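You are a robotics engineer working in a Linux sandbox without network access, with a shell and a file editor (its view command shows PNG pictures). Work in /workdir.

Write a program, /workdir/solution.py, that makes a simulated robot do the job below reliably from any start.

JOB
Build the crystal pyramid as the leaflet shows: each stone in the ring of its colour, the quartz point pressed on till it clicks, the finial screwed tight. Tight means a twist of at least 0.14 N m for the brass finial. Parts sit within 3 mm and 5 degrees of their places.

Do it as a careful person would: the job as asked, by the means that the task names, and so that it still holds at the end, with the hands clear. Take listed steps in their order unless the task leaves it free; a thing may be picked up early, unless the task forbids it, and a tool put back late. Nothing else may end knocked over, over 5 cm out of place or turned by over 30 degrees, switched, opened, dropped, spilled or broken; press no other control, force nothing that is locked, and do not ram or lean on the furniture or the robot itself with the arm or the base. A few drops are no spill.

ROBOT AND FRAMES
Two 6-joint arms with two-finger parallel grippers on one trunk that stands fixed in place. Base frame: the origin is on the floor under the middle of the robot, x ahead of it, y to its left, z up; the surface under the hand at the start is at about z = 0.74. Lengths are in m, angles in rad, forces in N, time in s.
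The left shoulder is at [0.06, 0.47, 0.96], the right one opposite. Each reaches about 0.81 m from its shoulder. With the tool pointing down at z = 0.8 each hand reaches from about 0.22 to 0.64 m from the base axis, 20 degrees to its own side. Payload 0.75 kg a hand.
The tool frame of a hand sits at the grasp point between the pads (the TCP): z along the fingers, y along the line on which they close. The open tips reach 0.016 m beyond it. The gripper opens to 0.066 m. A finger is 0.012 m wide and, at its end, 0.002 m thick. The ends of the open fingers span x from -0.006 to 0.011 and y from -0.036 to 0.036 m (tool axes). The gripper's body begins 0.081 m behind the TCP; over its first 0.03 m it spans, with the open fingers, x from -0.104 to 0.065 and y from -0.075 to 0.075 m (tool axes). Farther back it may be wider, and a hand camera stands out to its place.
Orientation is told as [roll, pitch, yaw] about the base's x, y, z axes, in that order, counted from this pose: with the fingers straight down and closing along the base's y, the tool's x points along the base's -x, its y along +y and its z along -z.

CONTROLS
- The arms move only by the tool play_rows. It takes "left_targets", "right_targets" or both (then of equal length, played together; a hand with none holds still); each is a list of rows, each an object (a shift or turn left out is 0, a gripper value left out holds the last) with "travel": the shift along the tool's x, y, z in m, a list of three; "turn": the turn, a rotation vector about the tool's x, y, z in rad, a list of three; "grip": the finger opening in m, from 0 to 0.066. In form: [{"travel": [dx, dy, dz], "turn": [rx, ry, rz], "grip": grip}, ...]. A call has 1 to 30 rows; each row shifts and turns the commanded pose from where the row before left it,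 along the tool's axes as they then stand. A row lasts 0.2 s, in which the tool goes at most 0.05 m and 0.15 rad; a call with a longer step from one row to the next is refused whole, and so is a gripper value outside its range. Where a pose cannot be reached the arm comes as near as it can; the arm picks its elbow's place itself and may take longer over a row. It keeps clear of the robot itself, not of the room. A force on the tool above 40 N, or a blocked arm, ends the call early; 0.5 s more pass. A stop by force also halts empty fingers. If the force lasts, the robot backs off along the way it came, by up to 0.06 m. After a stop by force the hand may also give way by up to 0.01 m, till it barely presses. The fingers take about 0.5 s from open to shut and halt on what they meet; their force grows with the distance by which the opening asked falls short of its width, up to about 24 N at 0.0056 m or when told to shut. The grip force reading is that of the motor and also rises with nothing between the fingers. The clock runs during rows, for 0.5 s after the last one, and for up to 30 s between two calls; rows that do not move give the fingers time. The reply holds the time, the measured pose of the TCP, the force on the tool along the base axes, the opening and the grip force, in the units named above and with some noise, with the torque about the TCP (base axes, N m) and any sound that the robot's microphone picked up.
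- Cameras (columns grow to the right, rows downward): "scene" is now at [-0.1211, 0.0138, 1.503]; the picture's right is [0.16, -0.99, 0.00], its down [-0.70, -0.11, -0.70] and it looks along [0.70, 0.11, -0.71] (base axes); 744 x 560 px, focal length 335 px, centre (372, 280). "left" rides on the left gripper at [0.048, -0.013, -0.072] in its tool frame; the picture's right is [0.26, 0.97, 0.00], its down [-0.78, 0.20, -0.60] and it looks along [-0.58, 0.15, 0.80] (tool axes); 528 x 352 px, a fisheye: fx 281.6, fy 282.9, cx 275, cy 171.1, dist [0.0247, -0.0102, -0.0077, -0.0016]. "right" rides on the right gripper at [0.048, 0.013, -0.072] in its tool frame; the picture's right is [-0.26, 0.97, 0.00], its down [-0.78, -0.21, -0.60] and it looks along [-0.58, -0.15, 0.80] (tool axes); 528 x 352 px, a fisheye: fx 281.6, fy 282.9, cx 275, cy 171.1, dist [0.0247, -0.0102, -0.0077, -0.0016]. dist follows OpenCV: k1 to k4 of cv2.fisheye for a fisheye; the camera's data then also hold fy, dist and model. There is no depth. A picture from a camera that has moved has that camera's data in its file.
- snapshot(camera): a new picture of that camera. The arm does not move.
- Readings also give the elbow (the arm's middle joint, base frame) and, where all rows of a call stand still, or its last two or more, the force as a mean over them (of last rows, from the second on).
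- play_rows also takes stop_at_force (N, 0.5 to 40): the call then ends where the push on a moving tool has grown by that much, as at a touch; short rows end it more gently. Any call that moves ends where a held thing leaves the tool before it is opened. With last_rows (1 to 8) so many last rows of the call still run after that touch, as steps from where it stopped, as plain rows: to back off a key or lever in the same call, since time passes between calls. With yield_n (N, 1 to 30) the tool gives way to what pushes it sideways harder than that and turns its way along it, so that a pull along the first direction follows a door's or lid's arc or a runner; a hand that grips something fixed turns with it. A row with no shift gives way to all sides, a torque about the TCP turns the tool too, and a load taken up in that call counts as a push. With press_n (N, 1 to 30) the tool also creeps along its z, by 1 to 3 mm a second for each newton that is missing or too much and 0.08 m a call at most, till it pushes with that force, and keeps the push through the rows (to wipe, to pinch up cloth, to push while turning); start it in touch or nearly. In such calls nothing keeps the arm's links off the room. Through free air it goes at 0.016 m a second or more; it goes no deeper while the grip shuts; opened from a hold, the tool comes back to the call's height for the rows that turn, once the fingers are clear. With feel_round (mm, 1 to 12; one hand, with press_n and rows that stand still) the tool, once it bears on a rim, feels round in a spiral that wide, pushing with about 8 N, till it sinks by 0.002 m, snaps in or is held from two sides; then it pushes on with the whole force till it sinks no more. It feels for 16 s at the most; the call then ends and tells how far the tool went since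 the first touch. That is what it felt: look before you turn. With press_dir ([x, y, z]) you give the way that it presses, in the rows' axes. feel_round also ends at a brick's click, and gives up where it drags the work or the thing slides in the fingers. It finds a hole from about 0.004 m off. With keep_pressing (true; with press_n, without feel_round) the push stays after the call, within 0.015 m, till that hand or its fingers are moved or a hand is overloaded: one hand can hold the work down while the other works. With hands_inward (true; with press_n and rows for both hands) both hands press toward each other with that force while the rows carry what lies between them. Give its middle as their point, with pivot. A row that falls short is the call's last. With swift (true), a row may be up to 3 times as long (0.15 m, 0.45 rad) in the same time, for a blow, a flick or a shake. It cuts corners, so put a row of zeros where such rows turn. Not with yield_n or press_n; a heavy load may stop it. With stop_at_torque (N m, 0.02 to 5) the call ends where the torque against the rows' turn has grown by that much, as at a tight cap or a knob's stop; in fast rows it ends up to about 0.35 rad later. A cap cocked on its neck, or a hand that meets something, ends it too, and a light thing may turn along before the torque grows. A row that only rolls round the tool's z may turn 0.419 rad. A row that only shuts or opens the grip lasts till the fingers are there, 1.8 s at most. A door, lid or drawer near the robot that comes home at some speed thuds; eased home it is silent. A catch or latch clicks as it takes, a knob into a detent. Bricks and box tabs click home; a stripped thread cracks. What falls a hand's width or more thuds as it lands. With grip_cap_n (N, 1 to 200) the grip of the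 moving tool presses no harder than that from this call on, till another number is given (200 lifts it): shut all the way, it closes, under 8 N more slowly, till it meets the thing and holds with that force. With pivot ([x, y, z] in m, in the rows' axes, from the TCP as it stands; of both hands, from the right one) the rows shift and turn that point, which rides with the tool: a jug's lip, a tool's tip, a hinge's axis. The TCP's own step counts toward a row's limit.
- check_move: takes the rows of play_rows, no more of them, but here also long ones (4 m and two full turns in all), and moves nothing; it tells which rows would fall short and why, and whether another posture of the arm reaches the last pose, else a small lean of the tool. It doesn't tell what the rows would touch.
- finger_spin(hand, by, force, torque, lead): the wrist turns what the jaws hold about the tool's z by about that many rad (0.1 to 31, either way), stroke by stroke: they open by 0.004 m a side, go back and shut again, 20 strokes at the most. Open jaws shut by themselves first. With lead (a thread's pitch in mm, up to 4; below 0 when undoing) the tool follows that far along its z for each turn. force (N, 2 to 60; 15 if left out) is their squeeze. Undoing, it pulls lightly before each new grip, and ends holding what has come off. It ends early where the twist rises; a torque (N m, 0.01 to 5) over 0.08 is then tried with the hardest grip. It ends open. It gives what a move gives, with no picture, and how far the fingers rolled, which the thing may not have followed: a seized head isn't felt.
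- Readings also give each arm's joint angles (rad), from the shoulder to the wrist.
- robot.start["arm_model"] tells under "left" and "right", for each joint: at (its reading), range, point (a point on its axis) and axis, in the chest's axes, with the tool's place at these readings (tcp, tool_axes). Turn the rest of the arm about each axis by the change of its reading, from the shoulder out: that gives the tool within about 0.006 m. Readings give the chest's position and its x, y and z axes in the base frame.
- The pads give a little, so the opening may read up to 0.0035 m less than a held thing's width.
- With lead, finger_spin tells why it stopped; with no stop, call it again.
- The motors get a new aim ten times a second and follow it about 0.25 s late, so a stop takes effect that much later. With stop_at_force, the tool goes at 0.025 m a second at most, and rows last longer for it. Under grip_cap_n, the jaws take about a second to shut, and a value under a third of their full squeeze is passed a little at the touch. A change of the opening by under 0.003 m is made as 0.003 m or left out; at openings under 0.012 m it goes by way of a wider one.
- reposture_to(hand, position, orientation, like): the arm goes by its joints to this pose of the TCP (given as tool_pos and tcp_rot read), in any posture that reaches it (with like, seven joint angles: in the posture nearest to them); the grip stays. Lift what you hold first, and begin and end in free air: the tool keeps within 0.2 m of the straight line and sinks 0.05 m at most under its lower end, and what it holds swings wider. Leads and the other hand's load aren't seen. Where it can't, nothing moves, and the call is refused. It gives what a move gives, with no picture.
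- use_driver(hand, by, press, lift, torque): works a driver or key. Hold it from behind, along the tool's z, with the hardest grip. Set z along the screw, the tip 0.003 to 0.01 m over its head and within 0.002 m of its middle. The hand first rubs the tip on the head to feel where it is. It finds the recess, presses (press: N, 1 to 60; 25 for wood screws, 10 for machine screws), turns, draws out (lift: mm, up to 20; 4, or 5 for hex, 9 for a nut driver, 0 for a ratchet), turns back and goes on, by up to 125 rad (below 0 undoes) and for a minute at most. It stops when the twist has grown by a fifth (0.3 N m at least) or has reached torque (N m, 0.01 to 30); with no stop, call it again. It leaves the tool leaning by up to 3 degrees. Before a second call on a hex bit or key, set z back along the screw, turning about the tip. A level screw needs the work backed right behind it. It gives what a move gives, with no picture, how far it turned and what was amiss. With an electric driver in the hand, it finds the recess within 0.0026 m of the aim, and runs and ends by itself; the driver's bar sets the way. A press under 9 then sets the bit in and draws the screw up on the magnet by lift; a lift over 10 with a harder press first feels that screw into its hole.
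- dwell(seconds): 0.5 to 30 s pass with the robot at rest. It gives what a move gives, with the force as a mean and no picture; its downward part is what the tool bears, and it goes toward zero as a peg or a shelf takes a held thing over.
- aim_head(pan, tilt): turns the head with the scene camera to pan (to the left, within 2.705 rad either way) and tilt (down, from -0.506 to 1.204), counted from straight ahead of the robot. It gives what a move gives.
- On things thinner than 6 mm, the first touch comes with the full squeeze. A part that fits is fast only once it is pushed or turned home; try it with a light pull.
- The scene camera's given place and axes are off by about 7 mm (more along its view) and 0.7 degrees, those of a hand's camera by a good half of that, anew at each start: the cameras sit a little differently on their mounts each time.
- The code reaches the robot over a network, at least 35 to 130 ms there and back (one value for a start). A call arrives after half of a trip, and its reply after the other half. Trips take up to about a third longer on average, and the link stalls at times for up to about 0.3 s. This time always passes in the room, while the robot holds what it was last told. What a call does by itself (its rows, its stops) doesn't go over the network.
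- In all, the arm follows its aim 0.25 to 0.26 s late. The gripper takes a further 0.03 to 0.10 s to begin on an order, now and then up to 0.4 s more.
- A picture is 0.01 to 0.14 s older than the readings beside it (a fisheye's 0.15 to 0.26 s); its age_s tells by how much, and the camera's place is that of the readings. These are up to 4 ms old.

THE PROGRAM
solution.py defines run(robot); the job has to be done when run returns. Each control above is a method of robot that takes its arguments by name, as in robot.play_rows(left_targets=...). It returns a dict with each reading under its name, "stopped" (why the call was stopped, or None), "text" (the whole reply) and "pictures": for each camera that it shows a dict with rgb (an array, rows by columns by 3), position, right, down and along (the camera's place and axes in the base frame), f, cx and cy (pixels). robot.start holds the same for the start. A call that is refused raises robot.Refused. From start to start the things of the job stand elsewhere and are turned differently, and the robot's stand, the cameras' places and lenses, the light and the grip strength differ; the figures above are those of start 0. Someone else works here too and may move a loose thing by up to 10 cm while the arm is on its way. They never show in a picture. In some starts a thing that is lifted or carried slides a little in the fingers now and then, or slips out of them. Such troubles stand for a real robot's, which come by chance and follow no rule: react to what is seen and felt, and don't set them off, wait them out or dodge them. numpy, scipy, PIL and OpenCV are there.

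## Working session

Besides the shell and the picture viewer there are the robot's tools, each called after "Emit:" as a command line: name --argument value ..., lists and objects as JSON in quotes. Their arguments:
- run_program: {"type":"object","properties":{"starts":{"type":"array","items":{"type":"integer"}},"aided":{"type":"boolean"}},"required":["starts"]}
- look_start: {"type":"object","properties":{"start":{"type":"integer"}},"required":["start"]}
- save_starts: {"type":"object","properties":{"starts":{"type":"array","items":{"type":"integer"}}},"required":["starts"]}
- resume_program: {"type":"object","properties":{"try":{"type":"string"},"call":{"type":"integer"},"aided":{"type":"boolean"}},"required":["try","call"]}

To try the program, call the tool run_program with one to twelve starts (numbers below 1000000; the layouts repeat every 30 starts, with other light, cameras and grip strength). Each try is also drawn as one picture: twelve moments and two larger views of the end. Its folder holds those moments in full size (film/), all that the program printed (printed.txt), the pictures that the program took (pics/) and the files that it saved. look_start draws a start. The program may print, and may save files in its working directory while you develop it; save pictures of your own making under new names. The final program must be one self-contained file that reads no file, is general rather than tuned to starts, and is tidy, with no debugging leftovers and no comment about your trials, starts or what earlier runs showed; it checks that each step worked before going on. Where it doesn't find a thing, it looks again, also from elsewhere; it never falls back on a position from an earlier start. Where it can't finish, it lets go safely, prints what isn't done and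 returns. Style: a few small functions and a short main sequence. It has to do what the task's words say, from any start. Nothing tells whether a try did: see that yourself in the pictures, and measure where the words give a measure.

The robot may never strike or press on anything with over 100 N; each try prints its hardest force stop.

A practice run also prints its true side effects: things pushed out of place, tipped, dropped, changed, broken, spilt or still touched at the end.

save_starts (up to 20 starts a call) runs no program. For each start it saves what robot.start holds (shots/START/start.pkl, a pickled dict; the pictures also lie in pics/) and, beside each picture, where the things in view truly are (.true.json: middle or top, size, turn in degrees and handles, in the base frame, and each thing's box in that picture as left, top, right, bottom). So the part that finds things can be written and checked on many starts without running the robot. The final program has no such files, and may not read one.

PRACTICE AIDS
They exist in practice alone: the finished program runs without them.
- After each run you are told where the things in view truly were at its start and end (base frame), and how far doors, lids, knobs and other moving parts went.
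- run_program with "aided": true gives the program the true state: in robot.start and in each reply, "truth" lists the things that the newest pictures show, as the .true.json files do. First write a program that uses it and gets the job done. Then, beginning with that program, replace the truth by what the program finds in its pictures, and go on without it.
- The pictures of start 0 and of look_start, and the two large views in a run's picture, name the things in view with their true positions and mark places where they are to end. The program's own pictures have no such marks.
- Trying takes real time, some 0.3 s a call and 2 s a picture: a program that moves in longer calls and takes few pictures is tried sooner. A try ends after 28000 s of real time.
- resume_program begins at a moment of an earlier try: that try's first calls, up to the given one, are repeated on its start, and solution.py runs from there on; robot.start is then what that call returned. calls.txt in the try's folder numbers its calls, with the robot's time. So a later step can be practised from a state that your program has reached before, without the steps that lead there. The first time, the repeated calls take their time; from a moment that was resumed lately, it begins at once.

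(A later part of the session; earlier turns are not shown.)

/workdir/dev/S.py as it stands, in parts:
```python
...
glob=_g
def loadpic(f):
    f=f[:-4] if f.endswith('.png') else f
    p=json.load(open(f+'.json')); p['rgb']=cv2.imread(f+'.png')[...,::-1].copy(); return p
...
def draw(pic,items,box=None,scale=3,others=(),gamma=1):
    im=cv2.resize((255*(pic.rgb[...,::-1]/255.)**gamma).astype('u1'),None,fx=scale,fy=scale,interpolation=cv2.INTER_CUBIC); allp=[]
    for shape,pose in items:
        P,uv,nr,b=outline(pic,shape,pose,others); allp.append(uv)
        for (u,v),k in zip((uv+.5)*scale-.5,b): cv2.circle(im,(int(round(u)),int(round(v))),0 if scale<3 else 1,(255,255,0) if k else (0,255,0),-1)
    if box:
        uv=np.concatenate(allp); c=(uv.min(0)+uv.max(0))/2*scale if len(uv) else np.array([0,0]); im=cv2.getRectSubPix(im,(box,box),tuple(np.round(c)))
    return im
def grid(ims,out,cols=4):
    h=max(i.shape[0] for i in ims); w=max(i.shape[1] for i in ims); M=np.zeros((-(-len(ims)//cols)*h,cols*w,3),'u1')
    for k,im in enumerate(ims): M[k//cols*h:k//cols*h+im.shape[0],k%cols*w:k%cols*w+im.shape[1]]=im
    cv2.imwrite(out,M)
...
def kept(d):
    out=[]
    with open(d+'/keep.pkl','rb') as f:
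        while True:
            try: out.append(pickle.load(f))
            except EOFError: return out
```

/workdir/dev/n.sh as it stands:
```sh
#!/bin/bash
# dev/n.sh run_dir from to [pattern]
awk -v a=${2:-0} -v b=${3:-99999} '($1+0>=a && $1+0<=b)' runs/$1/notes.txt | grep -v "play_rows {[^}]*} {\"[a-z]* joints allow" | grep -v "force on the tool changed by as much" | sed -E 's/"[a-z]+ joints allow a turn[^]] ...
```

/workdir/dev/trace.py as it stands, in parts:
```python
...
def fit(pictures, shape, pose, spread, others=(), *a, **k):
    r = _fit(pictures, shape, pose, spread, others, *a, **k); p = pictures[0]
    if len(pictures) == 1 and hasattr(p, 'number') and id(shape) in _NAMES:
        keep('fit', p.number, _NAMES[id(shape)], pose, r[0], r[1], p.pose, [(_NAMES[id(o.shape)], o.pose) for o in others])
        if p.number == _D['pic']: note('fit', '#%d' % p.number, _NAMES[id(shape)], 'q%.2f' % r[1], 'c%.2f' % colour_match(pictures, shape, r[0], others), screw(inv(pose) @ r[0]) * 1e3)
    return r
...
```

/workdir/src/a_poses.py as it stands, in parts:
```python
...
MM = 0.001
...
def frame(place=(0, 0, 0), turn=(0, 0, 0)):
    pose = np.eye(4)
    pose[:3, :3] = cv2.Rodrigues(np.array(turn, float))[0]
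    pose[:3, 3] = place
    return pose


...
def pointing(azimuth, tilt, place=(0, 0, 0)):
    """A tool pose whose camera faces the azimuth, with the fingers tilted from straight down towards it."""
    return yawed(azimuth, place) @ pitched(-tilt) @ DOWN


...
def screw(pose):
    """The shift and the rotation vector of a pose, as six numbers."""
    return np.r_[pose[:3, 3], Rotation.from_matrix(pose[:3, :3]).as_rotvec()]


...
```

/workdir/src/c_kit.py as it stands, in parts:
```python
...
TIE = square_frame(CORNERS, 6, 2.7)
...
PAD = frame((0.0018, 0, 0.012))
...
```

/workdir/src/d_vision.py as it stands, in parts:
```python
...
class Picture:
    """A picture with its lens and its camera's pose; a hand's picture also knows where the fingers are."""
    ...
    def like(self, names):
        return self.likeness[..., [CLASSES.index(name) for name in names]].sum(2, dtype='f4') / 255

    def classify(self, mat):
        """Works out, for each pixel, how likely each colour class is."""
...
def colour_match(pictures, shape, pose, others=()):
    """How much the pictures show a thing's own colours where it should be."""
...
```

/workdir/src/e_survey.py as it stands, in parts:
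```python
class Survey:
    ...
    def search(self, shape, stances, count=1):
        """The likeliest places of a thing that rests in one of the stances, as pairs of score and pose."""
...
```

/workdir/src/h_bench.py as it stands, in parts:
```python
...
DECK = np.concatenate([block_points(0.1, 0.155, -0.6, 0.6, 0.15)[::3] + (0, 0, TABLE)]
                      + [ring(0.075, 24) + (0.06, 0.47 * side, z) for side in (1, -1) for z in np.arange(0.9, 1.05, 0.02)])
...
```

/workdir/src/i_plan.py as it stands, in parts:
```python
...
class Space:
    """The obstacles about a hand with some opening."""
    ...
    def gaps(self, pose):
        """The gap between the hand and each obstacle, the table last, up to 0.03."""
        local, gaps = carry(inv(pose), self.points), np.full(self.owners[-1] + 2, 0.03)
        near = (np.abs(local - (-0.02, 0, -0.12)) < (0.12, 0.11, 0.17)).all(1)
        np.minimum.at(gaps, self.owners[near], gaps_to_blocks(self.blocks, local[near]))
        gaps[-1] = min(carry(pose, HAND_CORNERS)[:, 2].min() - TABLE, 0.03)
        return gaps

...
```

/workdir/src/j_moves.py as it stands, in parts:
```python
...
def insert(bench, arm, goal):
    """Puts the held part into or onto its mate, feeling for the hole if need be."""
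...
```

```bash
cd /workdir; for s in 35 36 30; do echo == $s; dev/n.sh 012_start$s 50 999 'GRIP|touch|tips|shut|up|0 s|T |Trace|Error|>'; done; python3 - <<'EOF'
import sys; sys.path.insert(0,'dev')
from S import *
K=[k for k in kept('runs/012_start35') if k[0]=='deck']; print(len(K)); print(K[0][2][:700]); print(K[1][2][:700])
EOF
```

```text
== 35
 58 164 GRIP V reach 0.44
 62 170 steered F6 left [0.8 -0.1 12.8] z [-1.7 -0.5 0.6]
 62 170 touch 1.04 [-1.7 -0.5 0.6]
 63 171 tips 0.88 [1.1 0.1 2.5]
 65 172 shut [] tip 0.89 w 17.4
 67 174 up [] tip 49.17 w 17.4
 69 185 10 s [] tip 53.35 w 17.4
 73 214 40 s [] tip 60.89 w 17.4
 82 233 GRIP across reach 0.47
 87 240 steered F6 left [1.4 1. 14.9] z [-0.7 -0.6 2.1]
 87 240 touch 2.19 [-0.7 -0.6 2.1]
 88 241 tips 2.11 [0.5 0.2 3.1]
 90 242 shut [] tip 2.07 w 15.2
 92 244 up [] tip 50.2 w 14.9
 94 255 10 s [] tip 53.41 w 15.0
 98 284 40 s [] tip 61.93 w 14.7
 106 295 GRIP Vroll reach 0.43
 114 305 touch 1.16 [-0.8 0.2 3.1]
 115 306 tips 1.21 [2.4 0.7 1.9]
 117 306 shut [] tip 2.65 w 17.6
 119 309 up [] tip 53.59 w 17.4
 121 320 10 s [] tip 56.95 w 17.4
 125 348 40 s [] tip 63.64 w 17.4
 130 357 GRIP bar reach 0.45
 136 365 touch 0.77 [-0.1 0.2 2.4]
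 137 366 tips 0.77 [0.8 0.9 5.8]
 139 366 shut [] tip 0.8 w 5.1
 141 369 up [] tip 49.19 w 5.1
 143 380 10 s [] tip 52.59 w 5.1
 147 409 40 s [] tip 59.42 w 5.1
 155 426 GRIP bar35 reach 0.45
 160 433 touch 3.04 [-1.5 -1.6 2.2]
 161 433 tips 2.92 [0.7 -0.2 5.1]
 163 434 shut [] tip 3.14 w 5.1
 165 437 up [] tip 52.56 w 5.1
 167 448 10 s [] tip 55.26 w 5.1
 171 476 40 s [] tip 67.5 w 5.1
 176 487 > check_move {} {'left hand would fall short': "row 17, 18, 19, 20, 21, 22, 23, 24, 25, 26, 27 (row 17: the arm would meet the robot's body; short by 0.012 m and 0.0 rad; no clear posture reaches the last pose f
 177 487 > check_move {} {'left hand would fall short': "row 17, 18, 19, 20, 21, 22, 23, 24, 25, 26, 27 (row 17: the arm would meet the robot's body; short by 0.004 m and 0.0 rad; no clear posture reaches the last pose f
 178 487 > check_move {} {'left hand would fall short': "row 21, 22, 23, 24, 25, 26, 27 (row 21: the arm would meet the robot's body; short by 0.007 m and 0.0 rad; no clear posture reaches the last pose from here)"}
 179 487 > check_move {} {'left hand would fall short': "row 23, 24, 25, 26, 27 (row 23: the arm would meet the robot's body; short by 0.011 m and 0.0 rad; no clear posture reaches the last pose from here)"}
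 180 487 > check_move {} {'left hand would fall short': "row 22, 23, 24, 25, 26, 27 (row 22: the arm would meet the robot's body; short by 0.008 m and 0.0 rad; no clear posture reaches the last pose from here; it does wi
 181 487 > check_move {} {'left hand would fall short': "row 17, 18, 19, 20, 21, 22, 23, 24, 25, 26, 27 (row 17: the arm would meet the robot's body; short by 0.008 m and 0.0 rad; no clear posture reaches the last pose f
 182 487 > check_move {} {'left hand would fall short': "row 19, 20, 21, 22, 23, 24, 25, 26, 27 (row 19: the arm would meet the robot's body; short by 0.008 m and 0.0 rad; no clear posture reaches the last pose from here
 183 487 > check_move {} {'left hand would fall short': "row 20, 21, 22, 23, 24, 25, 26, 27 (row 20: the arm would meet the robot's body; short by 0.005 m and 0.0 rad; no clear posture reaches the last pose from here)"}
 184 487 > check_move {} {'left hand would fall short': "row 23, 24, 25, 26, 27 (row 23: the arm would meet the robot's body; short by 0.009 m and 0.0 rad; no clear posture reaches the last pose from here)"}
 185 487 > check_move {} {'left hand would fall short': "row 22, 23, 24, 25, 26, 27 (row 22: the arm would meet the robot's body; short by 0.006 m and 0.0 rad; no clear posture reaches the last pose from here)"}
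 186 487 > check_move {} {'left hand would fall short': "row 20, 21, 22, 23, 24, 25, 26, 27 (row 20: the arm would meet the robot's body; short by 0.004 m and 0.0 rad; no clear posture reaches the last pose from here)"}
 187 487 > check_move {} {'left hand would fall short': "row 15, 16, 17, 18, 19, 20, 21, 22, 23, 24, 25, 26, 27 (row 15: the arm would meet the robot's body; short by 0.011 m and 0.0 rad; no clear posture reaches the las
 188 487 > check_move {} {'left hand would fall short': "row 21, 22, 23, 24, 25, 26, 27 (row 21: the arm would meet the robot's body; short by 0.005 m and 0.0 rad; no clear posture reaches the last pose from here)"}
 189 487 > check_move {} {'left hand would fall short': "row 21, 22, 23, 24, 25, 26, 27 (row 21: the arm would meet the robot's body; short by 0.003 m and 0.0 rad; no clear posture reaches the last pose from here; it doe
 190 487 > check_move {} {'left hand would fall short': "row 20, 21, 22, 23, 24, 25, 26, 27 (row 20: the arm would meet the robot's body; short by 0.011 m and 0.0 rad; no clear posture reaches the last pose from here)"}
 191 487 > check_move {} {'left hand would fall short': "row 24, 25, 26, 27 (row 24: the arm would meet the robot's body; short by 0.005 m and 0.0 rad; no clear posture reaches the last pose from here)"}
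 192 487 > check_move {} {'left hand would fall short': "row 19, 20, 21, 22, 23, 24, 25, 26, 27 (row 19: the arm would meet the robot's body; short by 0.006 m and 0.0 rad; no clear posture reaches the last pose from here
 193 487 > check_move {} {'left hand would fall short': "row 17, 18, 19, 20, 21, 22, 23, 24, 25, 26, 27 (row 17: the arm would meet the robot's body; short by 0.013 m and 0.0 rad; no clear posture reaches the last pose f
 194 487 > check_move {} {'left hand would fall short': "row 22, 23, 24, 25, 26, 27 (row 22: the arm would meet the robot's body; short by 0.009 m and 0.0 rad; no clear posture reaches the last pose from here)"}
 195 487 > check_move {} {'left hand would fall short': "row 24, 25, 26, 27 (row 24: the arm would meet the robot's body; short by 0.005 m and 0.0 rad; no clear posture reaches the last pose from here)"}
 196 487 > check_move {} {'left hand would fall short': "row 20, 21, 22, 23, 24, 25, 26, 27 (row 20: the arm would meet the robot's body; short by 0.004 m and 0.0 rad; no clear posture reaches the last pose from here)"}
 197 487 > check_move {} {'left hand would fall short': "row 21, 22, 23, 24, 25, 26, 27 (row 21: the arm would meet the robot's body; short by 0.012 m and 0.0 rad; no clear posture reaches the last pose from here)"}
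 198 487 > check_move {} {'left hand would fall short': "row 22, 23, 24, 25, 26, 27 (row 22: the arm would meet the robot's body; short by 0.006 m and 0.0 rad; no clear posture reaches the last pose from here)"}
 199 487 > check_move {} {'left hand would fall short': "row 22, 23, 24, 25, 26, 27 (row 22: the arm would meet the robot's body; short by 0.004 m and 0.0 rad; no clear posture reaches the last pose from here)"}
 200 487 > check_move {} {'left hand would fall short': "row 24, 25, 26, 27 (row 24: the arm would meet the robot's body; short by 0.011 m and 0.0 rad; no clear posture reaches the last pose from here)"}
 201 487 > check_move {} {'left hand would fall short': "row 21, 22, 23, 24, 25, 26, 27 (row 21: the arm would meet the robot's body; short by 0.005 m and 0.0 rad; no clear posture reaches the last pose from here)"}
 202 487 > check_move {} {'left hand would fall short': "row 20, 21, 22, 23, 24, 25, 26, 27 (row 20: the arm would meet the robot's body; short by 0.01 m and 0.0 rad; no clear posture reaches the last pose from here)"}
 203 487 > check_move {} {'left hand would fall short': "row 24, 25, 26, 27 (row 24: the arm would meet the robot's body; short by 0.01 m and 0.0 rad; no clear posture reaches the last pose from here)"}
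 204 487 > check_move {} {'left hand would fall short': "row 20, 21, 22, 23, 24, 25, 26, 27 (row 20: the arm would meet the robot's body; short by 0.009 m and 0.0 rad; no clear posture reaches the last pose from here)"}
 205 487 > check_move {} {'left hand would fall short': "row 24, 25, 26, 27 (row 24: the arm would meet the robot's body; short by 0.013 m and 0.0 rad; no clear posture reaches the last pose from here)"}
 206 487 > check_move {} {'left hand would fall short': "row 21, 22, 23, 24, 25, 26, 27 (row 21: the arm would meet the robot's body; short by 0.008 m and 0.0 rad; no clear posture reaches the last pose from here)"}
 207 487 > check_move {} {'left hand would fall short': "row 15, 16, 17, 18, 19, 20, 21, 22, 23, 24, 25, 26, 27 (row 15: the arm would meet the robot's body; short by 0.009 m and 0.0 rad; no clear posture reaches the las
 208 487 > check_move {} {'left hand would fall short': "row 21, 22, 23, 24, 25, 26, 27 (row 21: the arm would meet the robot's body; short by 0.005 m and 0.0 rad; no clear posture reaches the last pose from here)"}
 209 487 > check_move {} {'left hand would fall short': "row 19, 20, 21, 22, 23, 24, 25, 26, 27 (row 19: the arm would meet the robot's body; short by 0.013 m and 0.0 rad; no clear posture reaches the last pose from here
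 210 487 > check_move {} {'left hand would fall short': "row 15, 16, 17, 18, 19, 20, 21, 22, 23, 24, 25, 26, 27 (row 15: the arm would meet the robot's body; short by 0.004 m and 0.0 rad; no clear posture reaches the las
 211 487 > check_move {} {'left hand would fall short': "row 20, 21, 22, 23, 24, 25, 26, 27 (row 20: the arm would meet the robot's body; short by 0.006 m and 0.0 rad; no clear posture reaches the last pose from here)"}
 212 487 > check_move {} {'left hand would fall short': "row 16, 17, 18, 19, 20, 21, 22, 23, 24, 25, 26, 27 (row 16: the arm would meet the robot's body; short by 0.005 m and 0.0 rad; no clear posture reaches the last po
 213 487 > check_move {} {'left hand would fall short': "row 20, 21, 22, 23, 24, 25, 26, 27 (row 20: the arm would meet the robot's body; short by 0.01 m and 0.0 rad; no clear posture reaches the last pose from here)"}
 214 487 > check_move {} {'left hand would fall short': "row 22, 23, 24, 25, 26, 27 (row 22: the arm would meet the robot's body; short by 0.012 m and 0.0 rad; no clear posture reaches the last pose from here)"}
 215 487 > check_move {} {'left hand would fall short': "row 23, 24, 25, 26, 27 (row 23: the arm would meet the robot's body; short by 0.01 m and 0.0 rad; no clear posture reaches the last pose from here)"}
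 216 487 > check_move {} {'left hand would fall short': "row 16, 17, 18, 19, 20, 21, 22, 23, 24, 25, 26, 27 (row 16: the arm would meet the robot's body; short by 0.008 m and 0.0 rad; no clear posture reaches the last po
 217 487 > check_move {} {'left hand would fall short': "row 24, 25, 26, 27 (row 24: the arm would meet the robot's body; short by 0.01 m and 0.0 rad; no clear posture reaches the last pose from here)"}
 218 487 > check_move {} {'left hand would fall short': "row 19, 20, 21, 22, 23, 24, 25, 26, 27 (row 19: the arm would meet the robot's body; short by 0.011 m and 0.0 rad; no clear posture reaches the last pose from here
 219 487 > check_move {} {'left hand would fall short': "row 21, 22, 23, 24, 25, 26, 27 (row 21: the arm would meet the robot's body; short by 0.004 m and 0.0 rad; no clear posture reaches the last pose from here; it doe
 220 487 > check_move {} {'left hand would fall short': "row 19, 20, 21, 22, 23, 24, 25, 26, 27 (row 19: the arm would meet the robot's body; short by 0.006 m and 0.0 rad; no clear posture reaches the last pose from here
 221 487 > check_move {} {'left hand would fall short': "row 21, 22, 23, 24, 25, 26, 27 (row 21: the arm would meet the robot's body; short by 0.006 m and 0.0 rad; no clear posture reaches the last pose from here)"}
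 222 487 > check_move {} {'left hand would fall short': "row 22, 23, 24, 25, 26, 27 (row 22: the arm would meet the robot's body; short by 0.009 m and 0.0 rad; no clear posture reaches the last pose from here; it does wi
 223 487 > check_move {} {'left hand would fall short': "row 17, 18, 19, 20, 21, 22, 23, 24, 25, 26, 27 (row 17: the arm would meet the robot's body; short by 0.012 m and 0.0 rad; no clear posture reaches the last pose f
 224 487 > check_move {} {'left hand would fall short': "row 23, 24, 25, 26, 27 (row 23: the arm would meet the robot's body; short by 0.006 m and 0.0 rad; no clear posture reaches the last pose from here)"}
 225 487 > check_move {} {'left hand would fall short': "row 21, 22, 23, 24, 25, 26, 27 (row 21: the arm would meet the robot's body; short by 0.004 m and 0.0 rad; no clear posture reaches the last pose from here)"}
 226 487 > check_move {} {'left hand would fall short': "row 23, 24, 25, 26, 27 (row 23: the arm would meet the robot's body; short by 0.012 m and 0.0 rad; no clear posture reaches the last pose from here)"}
 227 487 > check_move {} {'left hand would fall short': "row 20, 21, 22, 23, 24, 25, 26, 27 (row 20: the arm would meet the robot's body; short by 0.013 m and 0.0 rad; no clear posture reaches the last pose from here)"}
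 228 487 > check_move {} {'left hand would fall short': "row 20, 21, 22, 23, 24, 25, 26, 27 (row 20: the arm would meet the robot's body; short by 0.007 m and 0.0 rad; no clear posture reaches the last pose from here)"}
 229 487 > check_move {} {'left hand would fall short': "row 24, 25, 26, 27 (row 24: the arm would meet the robot's body; short by 0.012 m and 0.0 rad; no clear posture reaches the last pose from here)"}
 230 487 > check_move {} {'left hand would fall short': "row 19, 20, 21, 22, 23, 24, 25, 26, 27 (row 19: the arm would meet the robot's body; short by 0.005 m and 0.0 rad; no clear posture reaches the last pose from here
 231 487 > check_move {} {'left hand would fall short': "row 19, 20, 21, 22, 23, 24, 25, 26, 27 (row 19: the arm would meet the robot's body; short by 0.011 m and 0.0 rad; no clear posture reaches the last pose from here
 232 487 > check_move {} {'left hand would fall short': "row 16, 17, 18, 19, 20, 21, 22, 23, 24, 25, 26, 27 (row 16: the arm would meet the robot's body; short by 0.01 m and 0.0 rad; no clear posture reaches the last pos
 233 487 > check_move {} {'left hand would fall short': "row 19, 20, 21, 22, 23, 24, 25, 26, 27 (row 19: the arm would meet the robot's body; short by 0.008 m and 0.0 rad; no clear posture reaches the last pose from here
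 234 487 > check_move {} {'left hand would fall short': "row 19, 20, 21, 22, 23, 24, 25, 26, 27 (row 19: the arm would meet the robot's body; short by 0.005 m and 0.0 rad; no clear posture reaches the last pose from here
 235 487 > check_move {} {'left hand would fall short': "row 16, 17, 18, 19, 20, 21, 22, 23, 24, 25, 26, 27 (row 16: the arm would meet the robot's body; short by 0.005 m and 0.0 rad; no clear posture reaches the last po
 236 487 > check_move {} {'left hand would fall short': "row 21, 22, 23, 24, 25, 26, 27 (row 21: the arm would meet the robot's body; short by 0.012 m and 0.0 rad; no clear posture reaches the last pose from here)"}
 237 487 > check_move {} {'left hand would fall short': "row 23, 24, 25, 26, 27 (row 23: the arm would meet the robot's body; short by 0.009 m and 0.0 rad; no clear posture reaches the last pose from here)"}
 238 487 > check_move {} {'left hand would fall short': "row 20, 21, 22, 23, 24, 25, 26, 27 (row 20: the arm would meet the robot's body; short by 0.012 m and 0.0 rad; no clear posture reaches the last pose from here)"}
 239 487 > check_move {} {'left hand would fall short': "row 19, 20, 21, 22, 23, 24, 25, 26, 27 (row 19: the arm would meet the robot's body; short by 0.004 m and 0.0 rad; no clear posture reaches the last pose from here
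< truncated lines 104-277 >
... fall short': "row 22, 23, 24, 25, 26, 27 (row 22: the arm would meet the robot's body; short by 0.009 m and 0.0 rad; no clear posture reaches the last pose from here; it does wi
 179 430 > check_move {} {'left hand would fall short': "row 21, 22, 23, 24, 25, 26, 27 (row 21: the arm would meet the robot's body; short by 0.003 m and 0.0 rad; no clear posture reaches the last pose from here; it doe
 180 430 > check_move {} {'left hand would fall short': "row 16, 17, 18, 19, 20, 21, 22, 23, 24, 25, 26, 27 (row 16: the arm would meet the robot's body; short by 0.013 m and 0.0 rad; no clear posture reaches the last po
 181 430 > check_move {} {'left hand would fall short': "row 20, 21, 22, 23, 24, 25, 26, 27 (row 20: the arm would meet the robot's body; short by 0.006 m and 0.0 rad; no clear posture reaches the last pose from here)"}
 182 430 > check_move {} {'left hand would fall short': "row 22, 23, 24, 25, 26, 27 (row 22: the arm would meet the robot's body; short by 0.01 m and 0.0 rad; no clear posture reaches the last pose from here)"}
 183 430 > check_move {} {'left hand would fall short': "row 15, 16, 17, 18, 19, 20, 21, 22, 23, 24, 25, 26, 27 (row 15: the arm would meet the robot's body; short by 0.005 m and 0.0 rad; no clear posture reaches the las
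 184 430 > check_move {} {'left hand would fall short': "row 20, 21, 22, 23, 24, 25, 26, 27 (row 20: the arm would meet the robot's body; short by 0.009 m and 0.0 rad; no clear posture reaches the last pose from here)"}
 185 430 > check_move {} {'left hand would fall short': "row 17, 18, 19, 20, 21, 22, 23, 24, 25, 26, 27 (row 17: the arm would meet the robot's body; short by 0.013 m and 0.0 rad; no clear posture reaches the last pose f
 186 430 > check_move {} {'left hand would fall short': "row 21, 22, 23, 24, 25, 26, 27 (row 21: the arm would meet the robot's body; short by 0.004 m and 0.0 rad; no clear posture reaches the last pose from here; it doe
 187 430 > check_move {} {'left hand would fall short': "row 22, 23, 24, 25, 26, 27 (row 22: the arm would meet the robot's body; short by 0.011 m and 0.0 rad; no clear posture reaches the last pose from here)"}
 188 430 > check_move {} {'left hand would fall short': "row 22, 23, 24, 25, 26, 27 (row 22: the arm would meet the robot's body; short by 0.006 m and 0.0 rad; no clear posture reaches the last pose from here)"}
 189 430 > check_move {} {'left hand would fall short': "row 20, 21, 22, 23, 24, 25, 26, 27 (row 20: the arm would meet the robot's body; short by 0.006 m and 0.0 rad; no clear posture reaches the last pose from here)"}
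 190 430 > check_move {} {'left hand would fall short': "row 23, 24, 25, 26, 27 (row 23: the arm would meet the robot's body; short by 0.005 m and 0.0 rad; no clear posture reaches the last pose from here)"}
 191 430 > check_move {} {'left hand would fall short': "row 20, 21, 22, 23, 24, 25, 26, 27 (row 20: the arm would meet the robot's body; short by 0.01 m and 0.0 rad; no clear posture reaches the last pose from here)"}
 192 430 > check_move {} {'left hand would fall short': "row 22, 23, 24, 25, 26, 27 (row 22: the arm would meet the robot's body; short by 0.011 m and 0.0 rad; no clear posture reaches the last pose from here)"}
 193 430 > check_move {} {'left hand would fall short': "row 25, 26, 27 (row 25: the arm would meet the robot's body; short by 0.005 m and 0.0 rad; no clear posture reaches the last pose from here)"}
 194 430 > check_move {} {'left hand would fall short': "row 24, 25, 26, 27 (row 24: the arm would meet the robot's body; short by 0.01 m and 0.0 rad; no clear posture reaches the last pose from here)"}
 195 430 > check_move {} {'left hand would fall short': "row 20, 21, 22, 23, 24, 25, 26, 27 (row 20: the arm would meet the robot's body; short by 0.008 m and 0.0 rad; no clear posture reaches the last pose from here)"}
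 196 430 > check_move {} {'left hand would fall short': "row 18, 19, 20, 21, 22, 23, 24, 25, 26, 27 (row 18: the arm would meet the robot's body; short by 0.004 m and 0.0 rad; no clear posture reaches the last pose from 
 197 430 > check_move {} {'left hand would fall short': "row 20, 21, 22, 23, 24, 25, 26, 27 (row 20: the arm would meet the robot's body; short by 0.005 m and 0.0 rad; no clear posture reaches the last pose from here)"}
 198 430 > check_move {} {'left hand would fall short': "row 24, 25, 26, 27 (row 24: the arm would meet the robot's body; short by 0.006 m and 0.0 rad; no clear posture reaches the last pose from here)"}
 199 430 > check_move {} {'left hand would fall short': "row 19, 20, 21, 22, 23, 24, 25, 26, 27 (row 19: the arm would meet the robot's body; short by 0.011 m and 0.0 rad; no clear posture reaches the last pose from here
 200 430 > check_move {} {'left hand would fall short': "row 14, 15, 16, 17, 18, 19, 20, 21, 22, 23, 24, 25, 26, 27 (row 14: the arm would meet the robot's body; short by 0.007 m and 0.0 rad; no clear posture reaches the
 201 430 > check_move {} {'left hand would fall short': "row 23, 24, 25, 26, 27 (row 23: the arm would meet the robot's body; short by 0.004 m and 0.0 rad; no clear posture reaches the last pose from here; it does with t
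 202 430 > check_move {} {'left hand would fall short': "row 20, 21, 22, 23, 24, 25, 26, 27 (row 20: the arm would meet the robot's body; short by 0.013 m and 0.0 rad; no clear posture reaches the last pose from here)"}
 203 430 > check_move {} {'left hand would fall short': "row 21, 22, 23, 24, 25, 26, 27 (row 21: the arm would meet the robot's body; short by 0.003 m and 0.0 rad; no clear posture reaches the last pose from here)"}
 204 430 > check_move {} {'left hand would fall short': "row 17, 18, 19, 20, 21, 22, 23, 24, 25, 26, 27 (row 17: the arm would meet the robot's body; short by 0.004 m and 0.0 rad; no clear posture reaches the last pose f
 205 430 > check_move {} {'left hand would fall short': "row 20, 21, 22, 23, 24, 25, 26, 27 (row 20: the arm would meet the robot's body; short by 0.01 m and 0.0 rad; no clear posture reaches the last pose from here)"}
 206 430 > check_move {} {'left hand would fall short': "row 24, 25, 26, 27 (row 24: the arm would meet the robot's body; short by 0.008 m and 0.0 rad; no clear posture reaches the last pose from here)"}
 207 430 > check_move {} {'left hand would fall short': "row 19, 20, 21, 22, 23, 24, 25, 26, 27 (row 19: the arm would meet the robot's body; short by 0.005 m and 0.0 rad; no clear posture reaches the last pose from here
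 208 430 > check_move {} {'left hand would fall short': "row 19, 20, 21, 22, 23, 24, 25, 26, 27 (row 19: the arm would meet the robot's body; short by 0.009 m and 0.0 rad; no clear posture reaches the last pose from here
 209 430 > check_move {} {'left hand would fall short': "row 19, 20, 21, 22, 23, 24, 25, 26, 27 (row 19: the arm would meet the robot's body; short by 0.009 m and 0.0 rad; no clear posture reaches the last pose from here
 210 430 > check_move {} {'left hand would fall short': "row 19, 20, 21, 22, 23, 24, 25, 26, 27 (row 19: the arm would meet the robot's body; short by 0.008 m and 0.0 rad; no clear posture reaches the last pose from here
 211 430 > check_move {} {'left hand would fall short': "row 22, 23, 24, 25, 26, 27 (row 22: the arm would meet the robot's body; short by 0.006 m and 0.0 rad; no clear posture reaches the last pose from here)"}
 212 430 > check_move {} {'left hand would fall short': "row 23, 24, 25, 26, 27 (row 23: the arm would meet the robot's body; short by 0.012 m and 0.0 rad; no clear posture reaches the last pose from here)"}
 213 430 > check_move {} {'left hand would fall short': "row 20, 21, 22, 23, 24, 25, 26, 27 (row 20: the arm would meet the robot's body; short by 0.005 m and 0.0 rad; no clear posture reaches the last pose from here)"}
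 214 430 > check_move {} {'left hand would fall short': "row 18, 19, 20, 21, 22, 23, 24, 25, 26, 27 (row 18: the arm would meet the robot's body; short by 0.005 m and 0.0 rad; no clear posture reaches the last pose from 
 215 430 > check_move {} {'left hand would fall short': "row 23, 24, 25, 26, 27 (row 23: the arm would meet the robot's body; short by 0.005 m and 0.0 rad; no clear posture reaches the last pose from here)"}
 216 430 > check_move {} {'left hand would fall short': "row 22, 23, 24, 25, 26, 27 (row 22: the arm would meet the robot's body; short by 0.011 m and 0.0 rad; no clear posture reaches the last pose from here)"}
 217 430 > check_move {} {'left hand would fall short': "row 21, 22, 23, 24, 25, 26, 27 (row 21: the arm would meet the robot's body; short by 0.009 m and 0.0 rad; no clear posture reaches the last pose from here)"}
 218 430 > check_move {} {'left hand would fall short': "row 10, 11, 12, 13, 14, 15, 16, 17, 18, 19, 20, 21, 22, 23, 24, 25, 26, 27 (row 10: the arm would meet the robot's body; short by 0.013 m and 0.0 rad; no clear pos
 219 430 > check_move {} {'left hand would fall short': "row 24, 25, 26, 27 (row 24: the arm would meet the robot's body; short by 0.01 m and 0.0 rad; no clear posture reaches the last pose from here)"}
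 220 430 > check_move {} {'left hand would fall short': "row 21, 22, 23, 24, 25, 26, 27 (row 21: the arm would meet the robot's body; short by 0.003 m and 0.0 rad; no clear posture reaches the last pose from here; it doe
 221 430 > check_move {} {'left hand would fall short': "row 19, 20, 21, 22, 23, 24, 25, 26, 27 (row 19: the arm would meet the robot's body; short by 0.011 m and 0.0 rad; no clear posture reaches the last pose from here
 222 430 > check_move {} {'left hand would fall short': "row 19, 20, 21, 22, 23, 24, 25, 26, 27 (row 19: the arm would meet the robot's body; short by 0.012 m and 0.0 rad; no clear posture reaches the last pose from here
 223 430 > check_move {} {'left hand would fall short': "row 21, 22, 23, 24, 25, 26, 27 (row 21: the arm would meet the robot's body; short by 0.007 m and 0.0 rad; no clear posture reaches the last pose from here)"}
 224 430 > check_move {} {'left hand would fall short': "row 16, 17, 18, 19, 20, 21, 22, 23, 24, 25, 26, 27 (row 16: the arm would meet the robot's body; short by 0.007 m and 0.0 rad; no clear posture reaches the last po
 225 430 > check_move {} {'left hand would fall short': "row 22, 23, 24, 25, 26, 27 (row 22: the arm would meet the robot's body; short by 0.01 m and 0.0 rad; no clear posture reaches the last pose from here)"}
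 226 430 > check_move {} {'left hand would fall short': "row 20, 21, 22, 23, 24, 25, 26, 27 (row 20: the arm would meet the robot's body; short by 0.009 m and 0.0 rad; no clear posture reaches the last pose from here)"}
 227 430 > check_move {} {'left hand would fall short': "row 23, 24, 25, 26, 27 (row 23: the arm would meet the robot's body; short by 0.009 m and 0.0 rad; no clear posture reaches the last pose from here)"}
 228 430 > check_move {} {'left hand would fall short': "row 19, 20, 21, 22, 23, 24, 25, 26, 27 (row 19: the arm would meet the robot's body; short by 0.009 m and 0.0 rad; no clear posture reaches the last pose from here
 229 430 > check_move {} {'left hand would fall short': "row 15, 16, 17, 18, 19, 20, 21, 22, 23, 24, 25, 26, 27 (row 15: the arm would meet the robot's body; short by 0.013 m and 0.0 rad; no clear posture reaches the las
 230 430 > check_move {} {'left hand would fall short': "row 22, 23, 24, 25, 26, 27 (row 22: the arm would meet the robot's body; short by 0.012 m and 0.0 rad; no clear posture reaches the last pose from here; it does wi
 231 430 > check_move {} {'left hand would fall short': "row 21, 22, 23, 24, 25, 26, 27 (row 21: the arm would meet the robot's body; short by 0.003 m and 0.0 rad; no clear posture reaches the last pose from here; it doe
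 232 430 > check_move {} {'left hand would fall short': 'row 12, 14, 15, 16, 17, 18, 19, 20, 21, 22, 23, 24, 25, 26, 27 (row 12: joint 6 at its end (1 is at the shoulder); short by 0.005 m and 0.0 rad; no clear posture r
 233 430 > check_move {} {'left hand would fall short': "row 18, 19, 20, 21, 22, 23, 24, 25, 26, 27 (row 18: the arm would meet the robot's body; short by 0.008 m and 0.0 rad; no clear posture reaches the last pose from 
 234 430 > check_move {} {'left hand would fall short': "row 20, 21, 22, 23, 24, 25, 26, 27 (row 20: the arm would meet the robot's body; short by 0.008 m and 0.0 rad; no clear posture reaches the last pose from here)"}
 235 430 > check_move {} {'left hand would fall short': "row 24, 25, 26, 27 (row 24: the arm would meet the robot's body; short by 0.012 m and 0.0 rad; no clear posture reaches the last pose from here)"}
 236 430 > check_move {} {'left hand would fall short': "row 20, 21, 22, 23, 24, 25, 26, 27 (row 20: the arm would meet the robot's body; short by 0.009 m and 0.0 rad; no clear posture reaches the last pose from here)"}
 237 430 > check_move {} {'left hand would fall short': 'row 22, 23, 24, 25, 26, 27 (row 22: joint 4, 6 at its end (1 is at the shoulder); short by 0.009 m and 0.017 rad; no clear posture reaches the last pose from here;
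 238 430 > check_move {} {'left hand would fall short': "row 18, 19, 20, 21, 22, 23, 24, 25, 26, 27 (row 18: the arm would meet the robot's body; short by 0.008 m and 0.0 rad; no clear posture reaches the last pose from 
 239 430 > check_move {} {'left hand would fall short': "row 21, 22, 23, 24, 25, 26, 27 (row 21: the arm would meet the robot's body; short by 0.008 m and 0.0 rad; no clear posture reaches the last pose from here)"}
 240 430 > check_move {} {'left hand would fall short': "row 21, 22, 23, 24, 25, 26, 27 (row 21: the arm would meet the robot's body; short by 0.008 m and 0.0 rad; no clear posture reaches the last pose from here)"}
 241 430 > check_move {} {'left hand would fall short': "row 18, 19, 20, 21, 22, 23, 24, 25, 26, 27 (row 18: the arm would meet the robot's body; short by 0.005 m and 0.0 rad; no clear posture reaches the last pose from 
 242 430 > check_move {} {'left hand would fall short': "row 23, 24, 25, 26, 27 (row 23: the arm would meet the robot's body; short by 0.006 m and 0.0 rad; no clear posture reaches the last pose from here)"}
 243 430 > check_move {} {'left hand would fall short': "row 24, 25, 26, 27 (row 24: the arm would meet the robot's body; short by 0.005 m and 0.0 rad; no clear posture reaches the last pose from here)"}
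 244 430 > check_move {} {'left hand would fall short': "row 19, 20, 21, 22, 23, 24, 25, 26, 27 (row 19: the arm would meet the robot's body; short by 0.012 m and 0.0 rad; no clear posture reaches the last pose from here
74
left hand would fall short: row 17, 18, 19, 20, 21, 22, 23, 24, 25, 26, 27 (row 17: the arm would meet the robot's body; short by 0.012 m and 0.0 rad; no clear posture reaches the last pose from here)
left hand would fall short: row 17, 18, 19, 20, 21, 22, 23, 24, 25, 26, 27 (row 17: the arm would meet the robot's body; short by 0.004 m and 0.0 rad; no clear posture reaches the last pose from here)
```

```bash
cd /workdir; sed -i 's/| cut -c1-220$/| cut -c1-220 | head -${N:-70}/' dev/n.sh; for s in 36 30; do dev/n.sh 012_start$s 50 175 'GRIP|touch|40 s|T |Trace|Error' | cut -d' ' -f4- | tr '\n' ';'; echo; done; python3 - <<'EOF'
import sys; sys.path.insert(0,'dev')
from S import *
ims=[]
for s in (35,):
    fs=sorted(glob.glob(f'runs/012_start{s}/pics/*right.png'))[-25:]
    for k,f in enumerate(fs):
        if k%5 in(1,2,4): ims.append(cv2.resize(cv2.imread(f),None,fx=.75,fy=.75,interpolation=cv2.INTER_AREA))
grid(ims,'/tmp/v.png',3)
EOF
```

```text
GRIP V reach 0.43;touch 2.91 [0.6 0.1 1. ];40 s [] tip 62.07 w 17.4;GRIP across reach 0.43;touch 1.71 [-1.3 -1.8 4.4];40 s [] tip 61.82 w 14.9;GRIP Vroll reach 0.41;touch 3.37 [-0.6 1.3 3.6];40 s [] tip 65.38 w 17.4;GRIP bar reach 0.42;touch 2.52 [-0.7 -0.1 4.2];40 s [] tip 60.93 w 5.0;GRIP bar35 reach 0.42;touch 5.2 [-1. -0.6 1.6];40 s [] tip 67.49 w 5.0;
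GRIP V reach 0.41;touch 1.6 [-2.4 -0.5 3.5];40 s [] tip 63.74 w 17.1;GRIP across reach 0.41;touch 3.09 [1.2 -0.3 3. ];40 s [] tip 65.38 w 14.8;GRIP Vroll reach 0.39;touch 1.94 [-0.5 -0.7 2.3];T stopped in row 6 (right hand): the held thing left the tool; the commanded pose is now the measured one;GRIP bar reach 0.34;touch 1.81 [-0.7 0.4 2.1];40 s [] tip 62.54 w 5.2;GRIP bar35 reach 0.43;touch 3.53 [-0.4 1.2 1.5];40 s [] tip 66.61 w 5.2;
```

View /tmp/v.png

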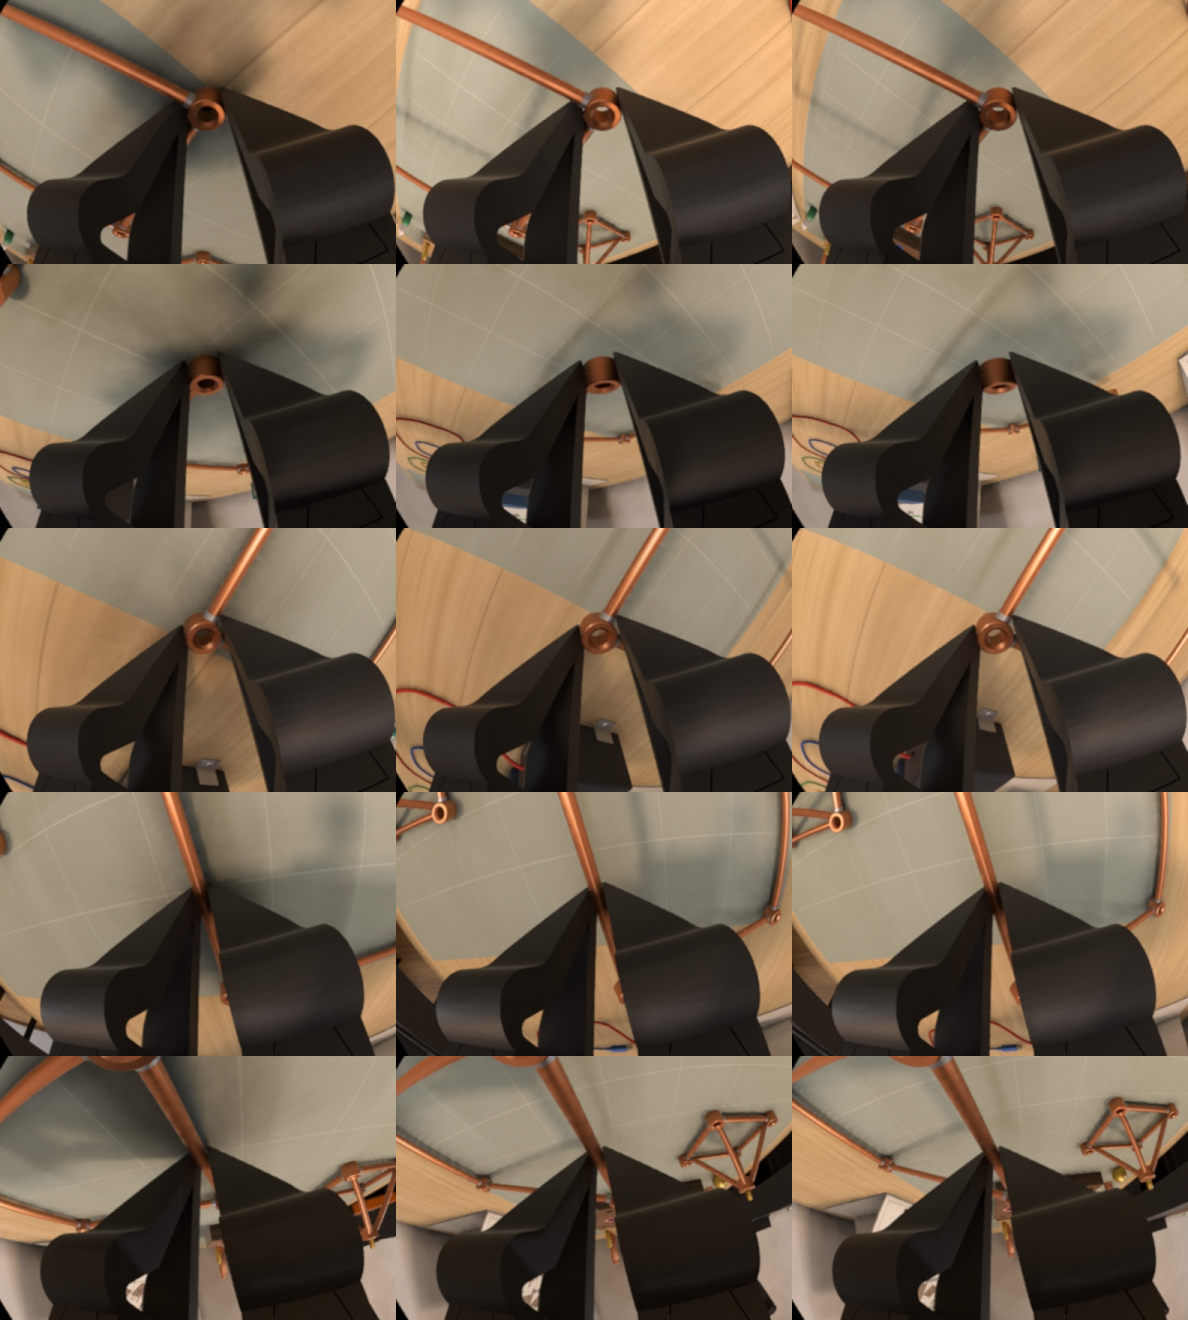

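```bash
cd /workdir; cat > /tmp/t1.py <<'EOF'
import sys; sys.path.insert(0,'dev')
from S import *
import re
d=np.array([1,1,0])/2**.5; eye=np.array([72,72,7.5])*MM
ims=[]
for s in (35,36,30):
    D=f'runs/012_start{s}'; K=kept(D); P=[k for k in K if k[0]=='pic' and k[3]==-1][-1]; mount,mat=P[5],P[7]
    fs=sorted(glob.glob(D+'/pics/*right.png')); n0=len([k for k in K if k[0]=='pic' and k[3]==-1 and k[2]<56])+1
    fs=fs[n0:]
    for name,idx,roll in (('V',(1,2,3,4),0),('Vroll',(11,12,13,14),0.2)):
        if s==30 and roll: idx=idx[:1]
        best=None
        for i in idx:
            p=Picture(loadpic(fs[i]),mount,mount,0.0174); p.classify(mat)
            if best is None:
                cands=[inv(frame(eye-0.0013*d,roll*np.array([-1,1,0])/2**.5)@pointing(a,0)@inv(PAD)) for a in (-np.pi/4,3*np.pi/4)]
            else: cands=[best]
            rs=[fit([p],TIE,c,[.003,.002,.003,.1,.1,.1],(),(20,14,10,6,4,3,2,2),inv(c)@PAD) for c in cands]
            r=max(rs,key=lambda r:r[1]*colour_match([p],TIE,r[0])); 
            if best is None: first=r[0]; c=cands[[x is r for x in rs].index(True)]; print(s,name,'nominal->',screw(inv(PAD)@first@inv(c)@PAD)*1e3)
            best=r[0]
            print('   q%.2f'%r[1],screw(inv(PAD)@best@inv(first)@PAD)*1e3,'sd',np.sqrt(np.diag(inv(r[2]+np.eye(6))))*1e3)
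        ims.append(draw(p,[(TIE,best)],scale=1))
grid(ims,'/tmp/v.png',3)
# deck
rows=[]
for s in (35,36,30):
    for k in kept(f'runs/012_start{s}'):
        if k[0]=='deck':
            m=re.search(r"\(row (\d+): the arm would meet the robot's body; short by ([\d.]+) m",k[2])
            if m and int(m.group(1))>7: rows.append(frame((-(int(m.group(1))-6)*0.01+float(m.group(2)),0,0))@k[1])
pickle.dump(rows,open('/tmp/deck.pkl','wb')); print(len(rows))
sp=Space([DECK],0.066)
g=np.array([sp.gaps(T)[0] for T in rows]); print('gap to my DECK at limit',np.percentile(g*1e3,[0,5,25,50,75,95,100]))
EOF
python3 /tmp/t1.py
```

```text
35 V nominal-> [ 1.14 -0.07 -2.51 15.58 48.03 47.87]
   q0.85 [-0.  0.  0.  0.  0.  0.] sd [ 0.84  0.81  0.66 10.54 19.23 11.04]
   q0.87 [ 1.05  0.24 -1.59  9.06 54.01 22.38] sd [ 0.99  0.89  0.67 10.87 22.85 14.16]
   q0.84 [ 1.07  0.18 -1.47  3.03 68.57 30.32] sd [ 1.19  1.04  0.74 12.44 26.66 16.75]
   q0.84 [ 0.89 -0.01 -1.08 -8.23 91.42 42.38] sd [ 1.25  1.1   0.76 12.31 25.46 16.83]
35 Vroll nominal-> [ 2.46  0.78 -0.03 -5.12 -2.45 -5.32]
   q0.70 [-0. -0. -0. -0.  0. -0.] sd [ 1.03  1.21  1.47 31.02 10.9  14.03]
   q0.84 [  0.44   0.63  -0.57 -18.23  63.86 -17.01] sd [ 1.21  1.43  1.75 37.91 11.7  16.67]
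   q0.85 [  1.01   0.79  -1.26 -27.52  93.39 -21.52] sd [ 1.38  1.61  2.01 40.3  13.05 17.97]
   q0.82 [  1.09   0.83  -1.31 -29.3  105.31 -23.99] sd [ 1.42  1.65  2.05 40.87 13.11 18.51]
36 V nominal-> [  1.73  -0.25  -2.82 -62.11 114.53 -35.23]
   q0.78 [-0. -0. -0. -0.  0. -0.] sd [ 1.08  1.36  3.94 41.78 40.27 16.2 ]
   q0.81 [  0.28   0.43  -0.26 -21.53  43.66 -21.48] sd [ 0.86  1.13  3.11 29.46 31.12 12.24]
   q0.82 [  0.45   0.48  -0.47 -26.2   47.93 -24.25] sd [ 0.97  1.25  3.25 33.64 33.08 13.81]
   q0.78 [  0.27   0.5   -0.1  -24.84  44.29 -24.76] sd [ 1.06  1.32  3.51 36.32 35.86 14.96]
36 Vroll nominal-> [  2.26   0.78   0.14  -9.45  42.3  -20.1 ]
   q0.82 [-0.  0.  0. -0. -0. -0.] sd [ 1.49  1.74  1.87 39.07 12.65 20.95]
   q0.86 [  0.45   0.46  -0.74 -15.36   7.71  -9.54] sd [ 1.29  1.53  1.74 36.   10.67 18.12]
   q0.83 [  0.75   0.59  -1.05 -29.02  43.52 -18.66] sd [ 1.5   1.74  2.04 38.98 12.19 19.39]
   q0.83 [  0.89   0.66  -1.15 -30.61  58.41 -22.83] sd [ 1.51  1.74  2.01 38.23 12.25 19.41]
30 V nominal-> [   0.65    0.6    -3.43    2.9    16.54 -131.11]
   q0.67 [ 0.  0.  0. -0.  0.  0.] sd [ 0.8   1.12  2.97 40.7  26.52 10.5 ]
   q0.88 [  0.87   0.22  -0.95 -11.47  74.47 -12.22] sd [ 0.73  1.1   2.93 37.24 25.59  9.94]
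   q0.85 [  0.07  -0.08   0.16 -37.27 152.18 -32.96] sd [ 0.76  1.1   2.83 35.51 30.   10.33]
   q0.82 [ -0.29  -0.23   0.72 -43.5  188.11 -45.82] sd [ 0.72  1.07  2.93 32.2  28.14 10.21]
30 Vroll nominal-> [ 2.7  -0.56 -1.07 -4.21  4.23 24.41]
   q0.79 [-0.  0.  0.  0.  0. -0.] sd [0.18 0.51 0.55 3.52 5.89 3.11]
230
gap to my DECK at limit [-24.11 -11.28   4.44  11.19  14.85  20.28  24.77]
```

```bash
cd /workdir; cat > /tmp/t2.py <<'EOF'
import sys; sys.path.insert(0,'dev')
from S import *
ims=[]
for s,idxs in ((35,[(1,2,4),(11,12,14)]),(36,[(1,2,4),(11,12,14)]),(30,[(1,2,4)])):
    D=f'runs/012_start{s}'; K=kept(D); mat=[k for k in K if k[0]=='pic' and k[3]==-1][-1][7]
    fs=sorted(glob.glob(D+'/pics/*right.png')); fs=fs[len([k for k in K if k[0]=='pic' and k[3]==-1 and k[2]<56])+1:]
    for idx in idxs:
        ch=[]
        for i in idx:
            p=Picture(loadpic(fs[i]),np.eye(4),np.eye(4),0.0174); p.classify(mat); ch.append(p.like(['copper']))
        ims.append((np.dstack(ch[::-1])*255).astype('u1'))
grid(ims,'/tmp/v.png',2)
EOF
python3 /tmp/t2.py
```

```text
(no output)
```

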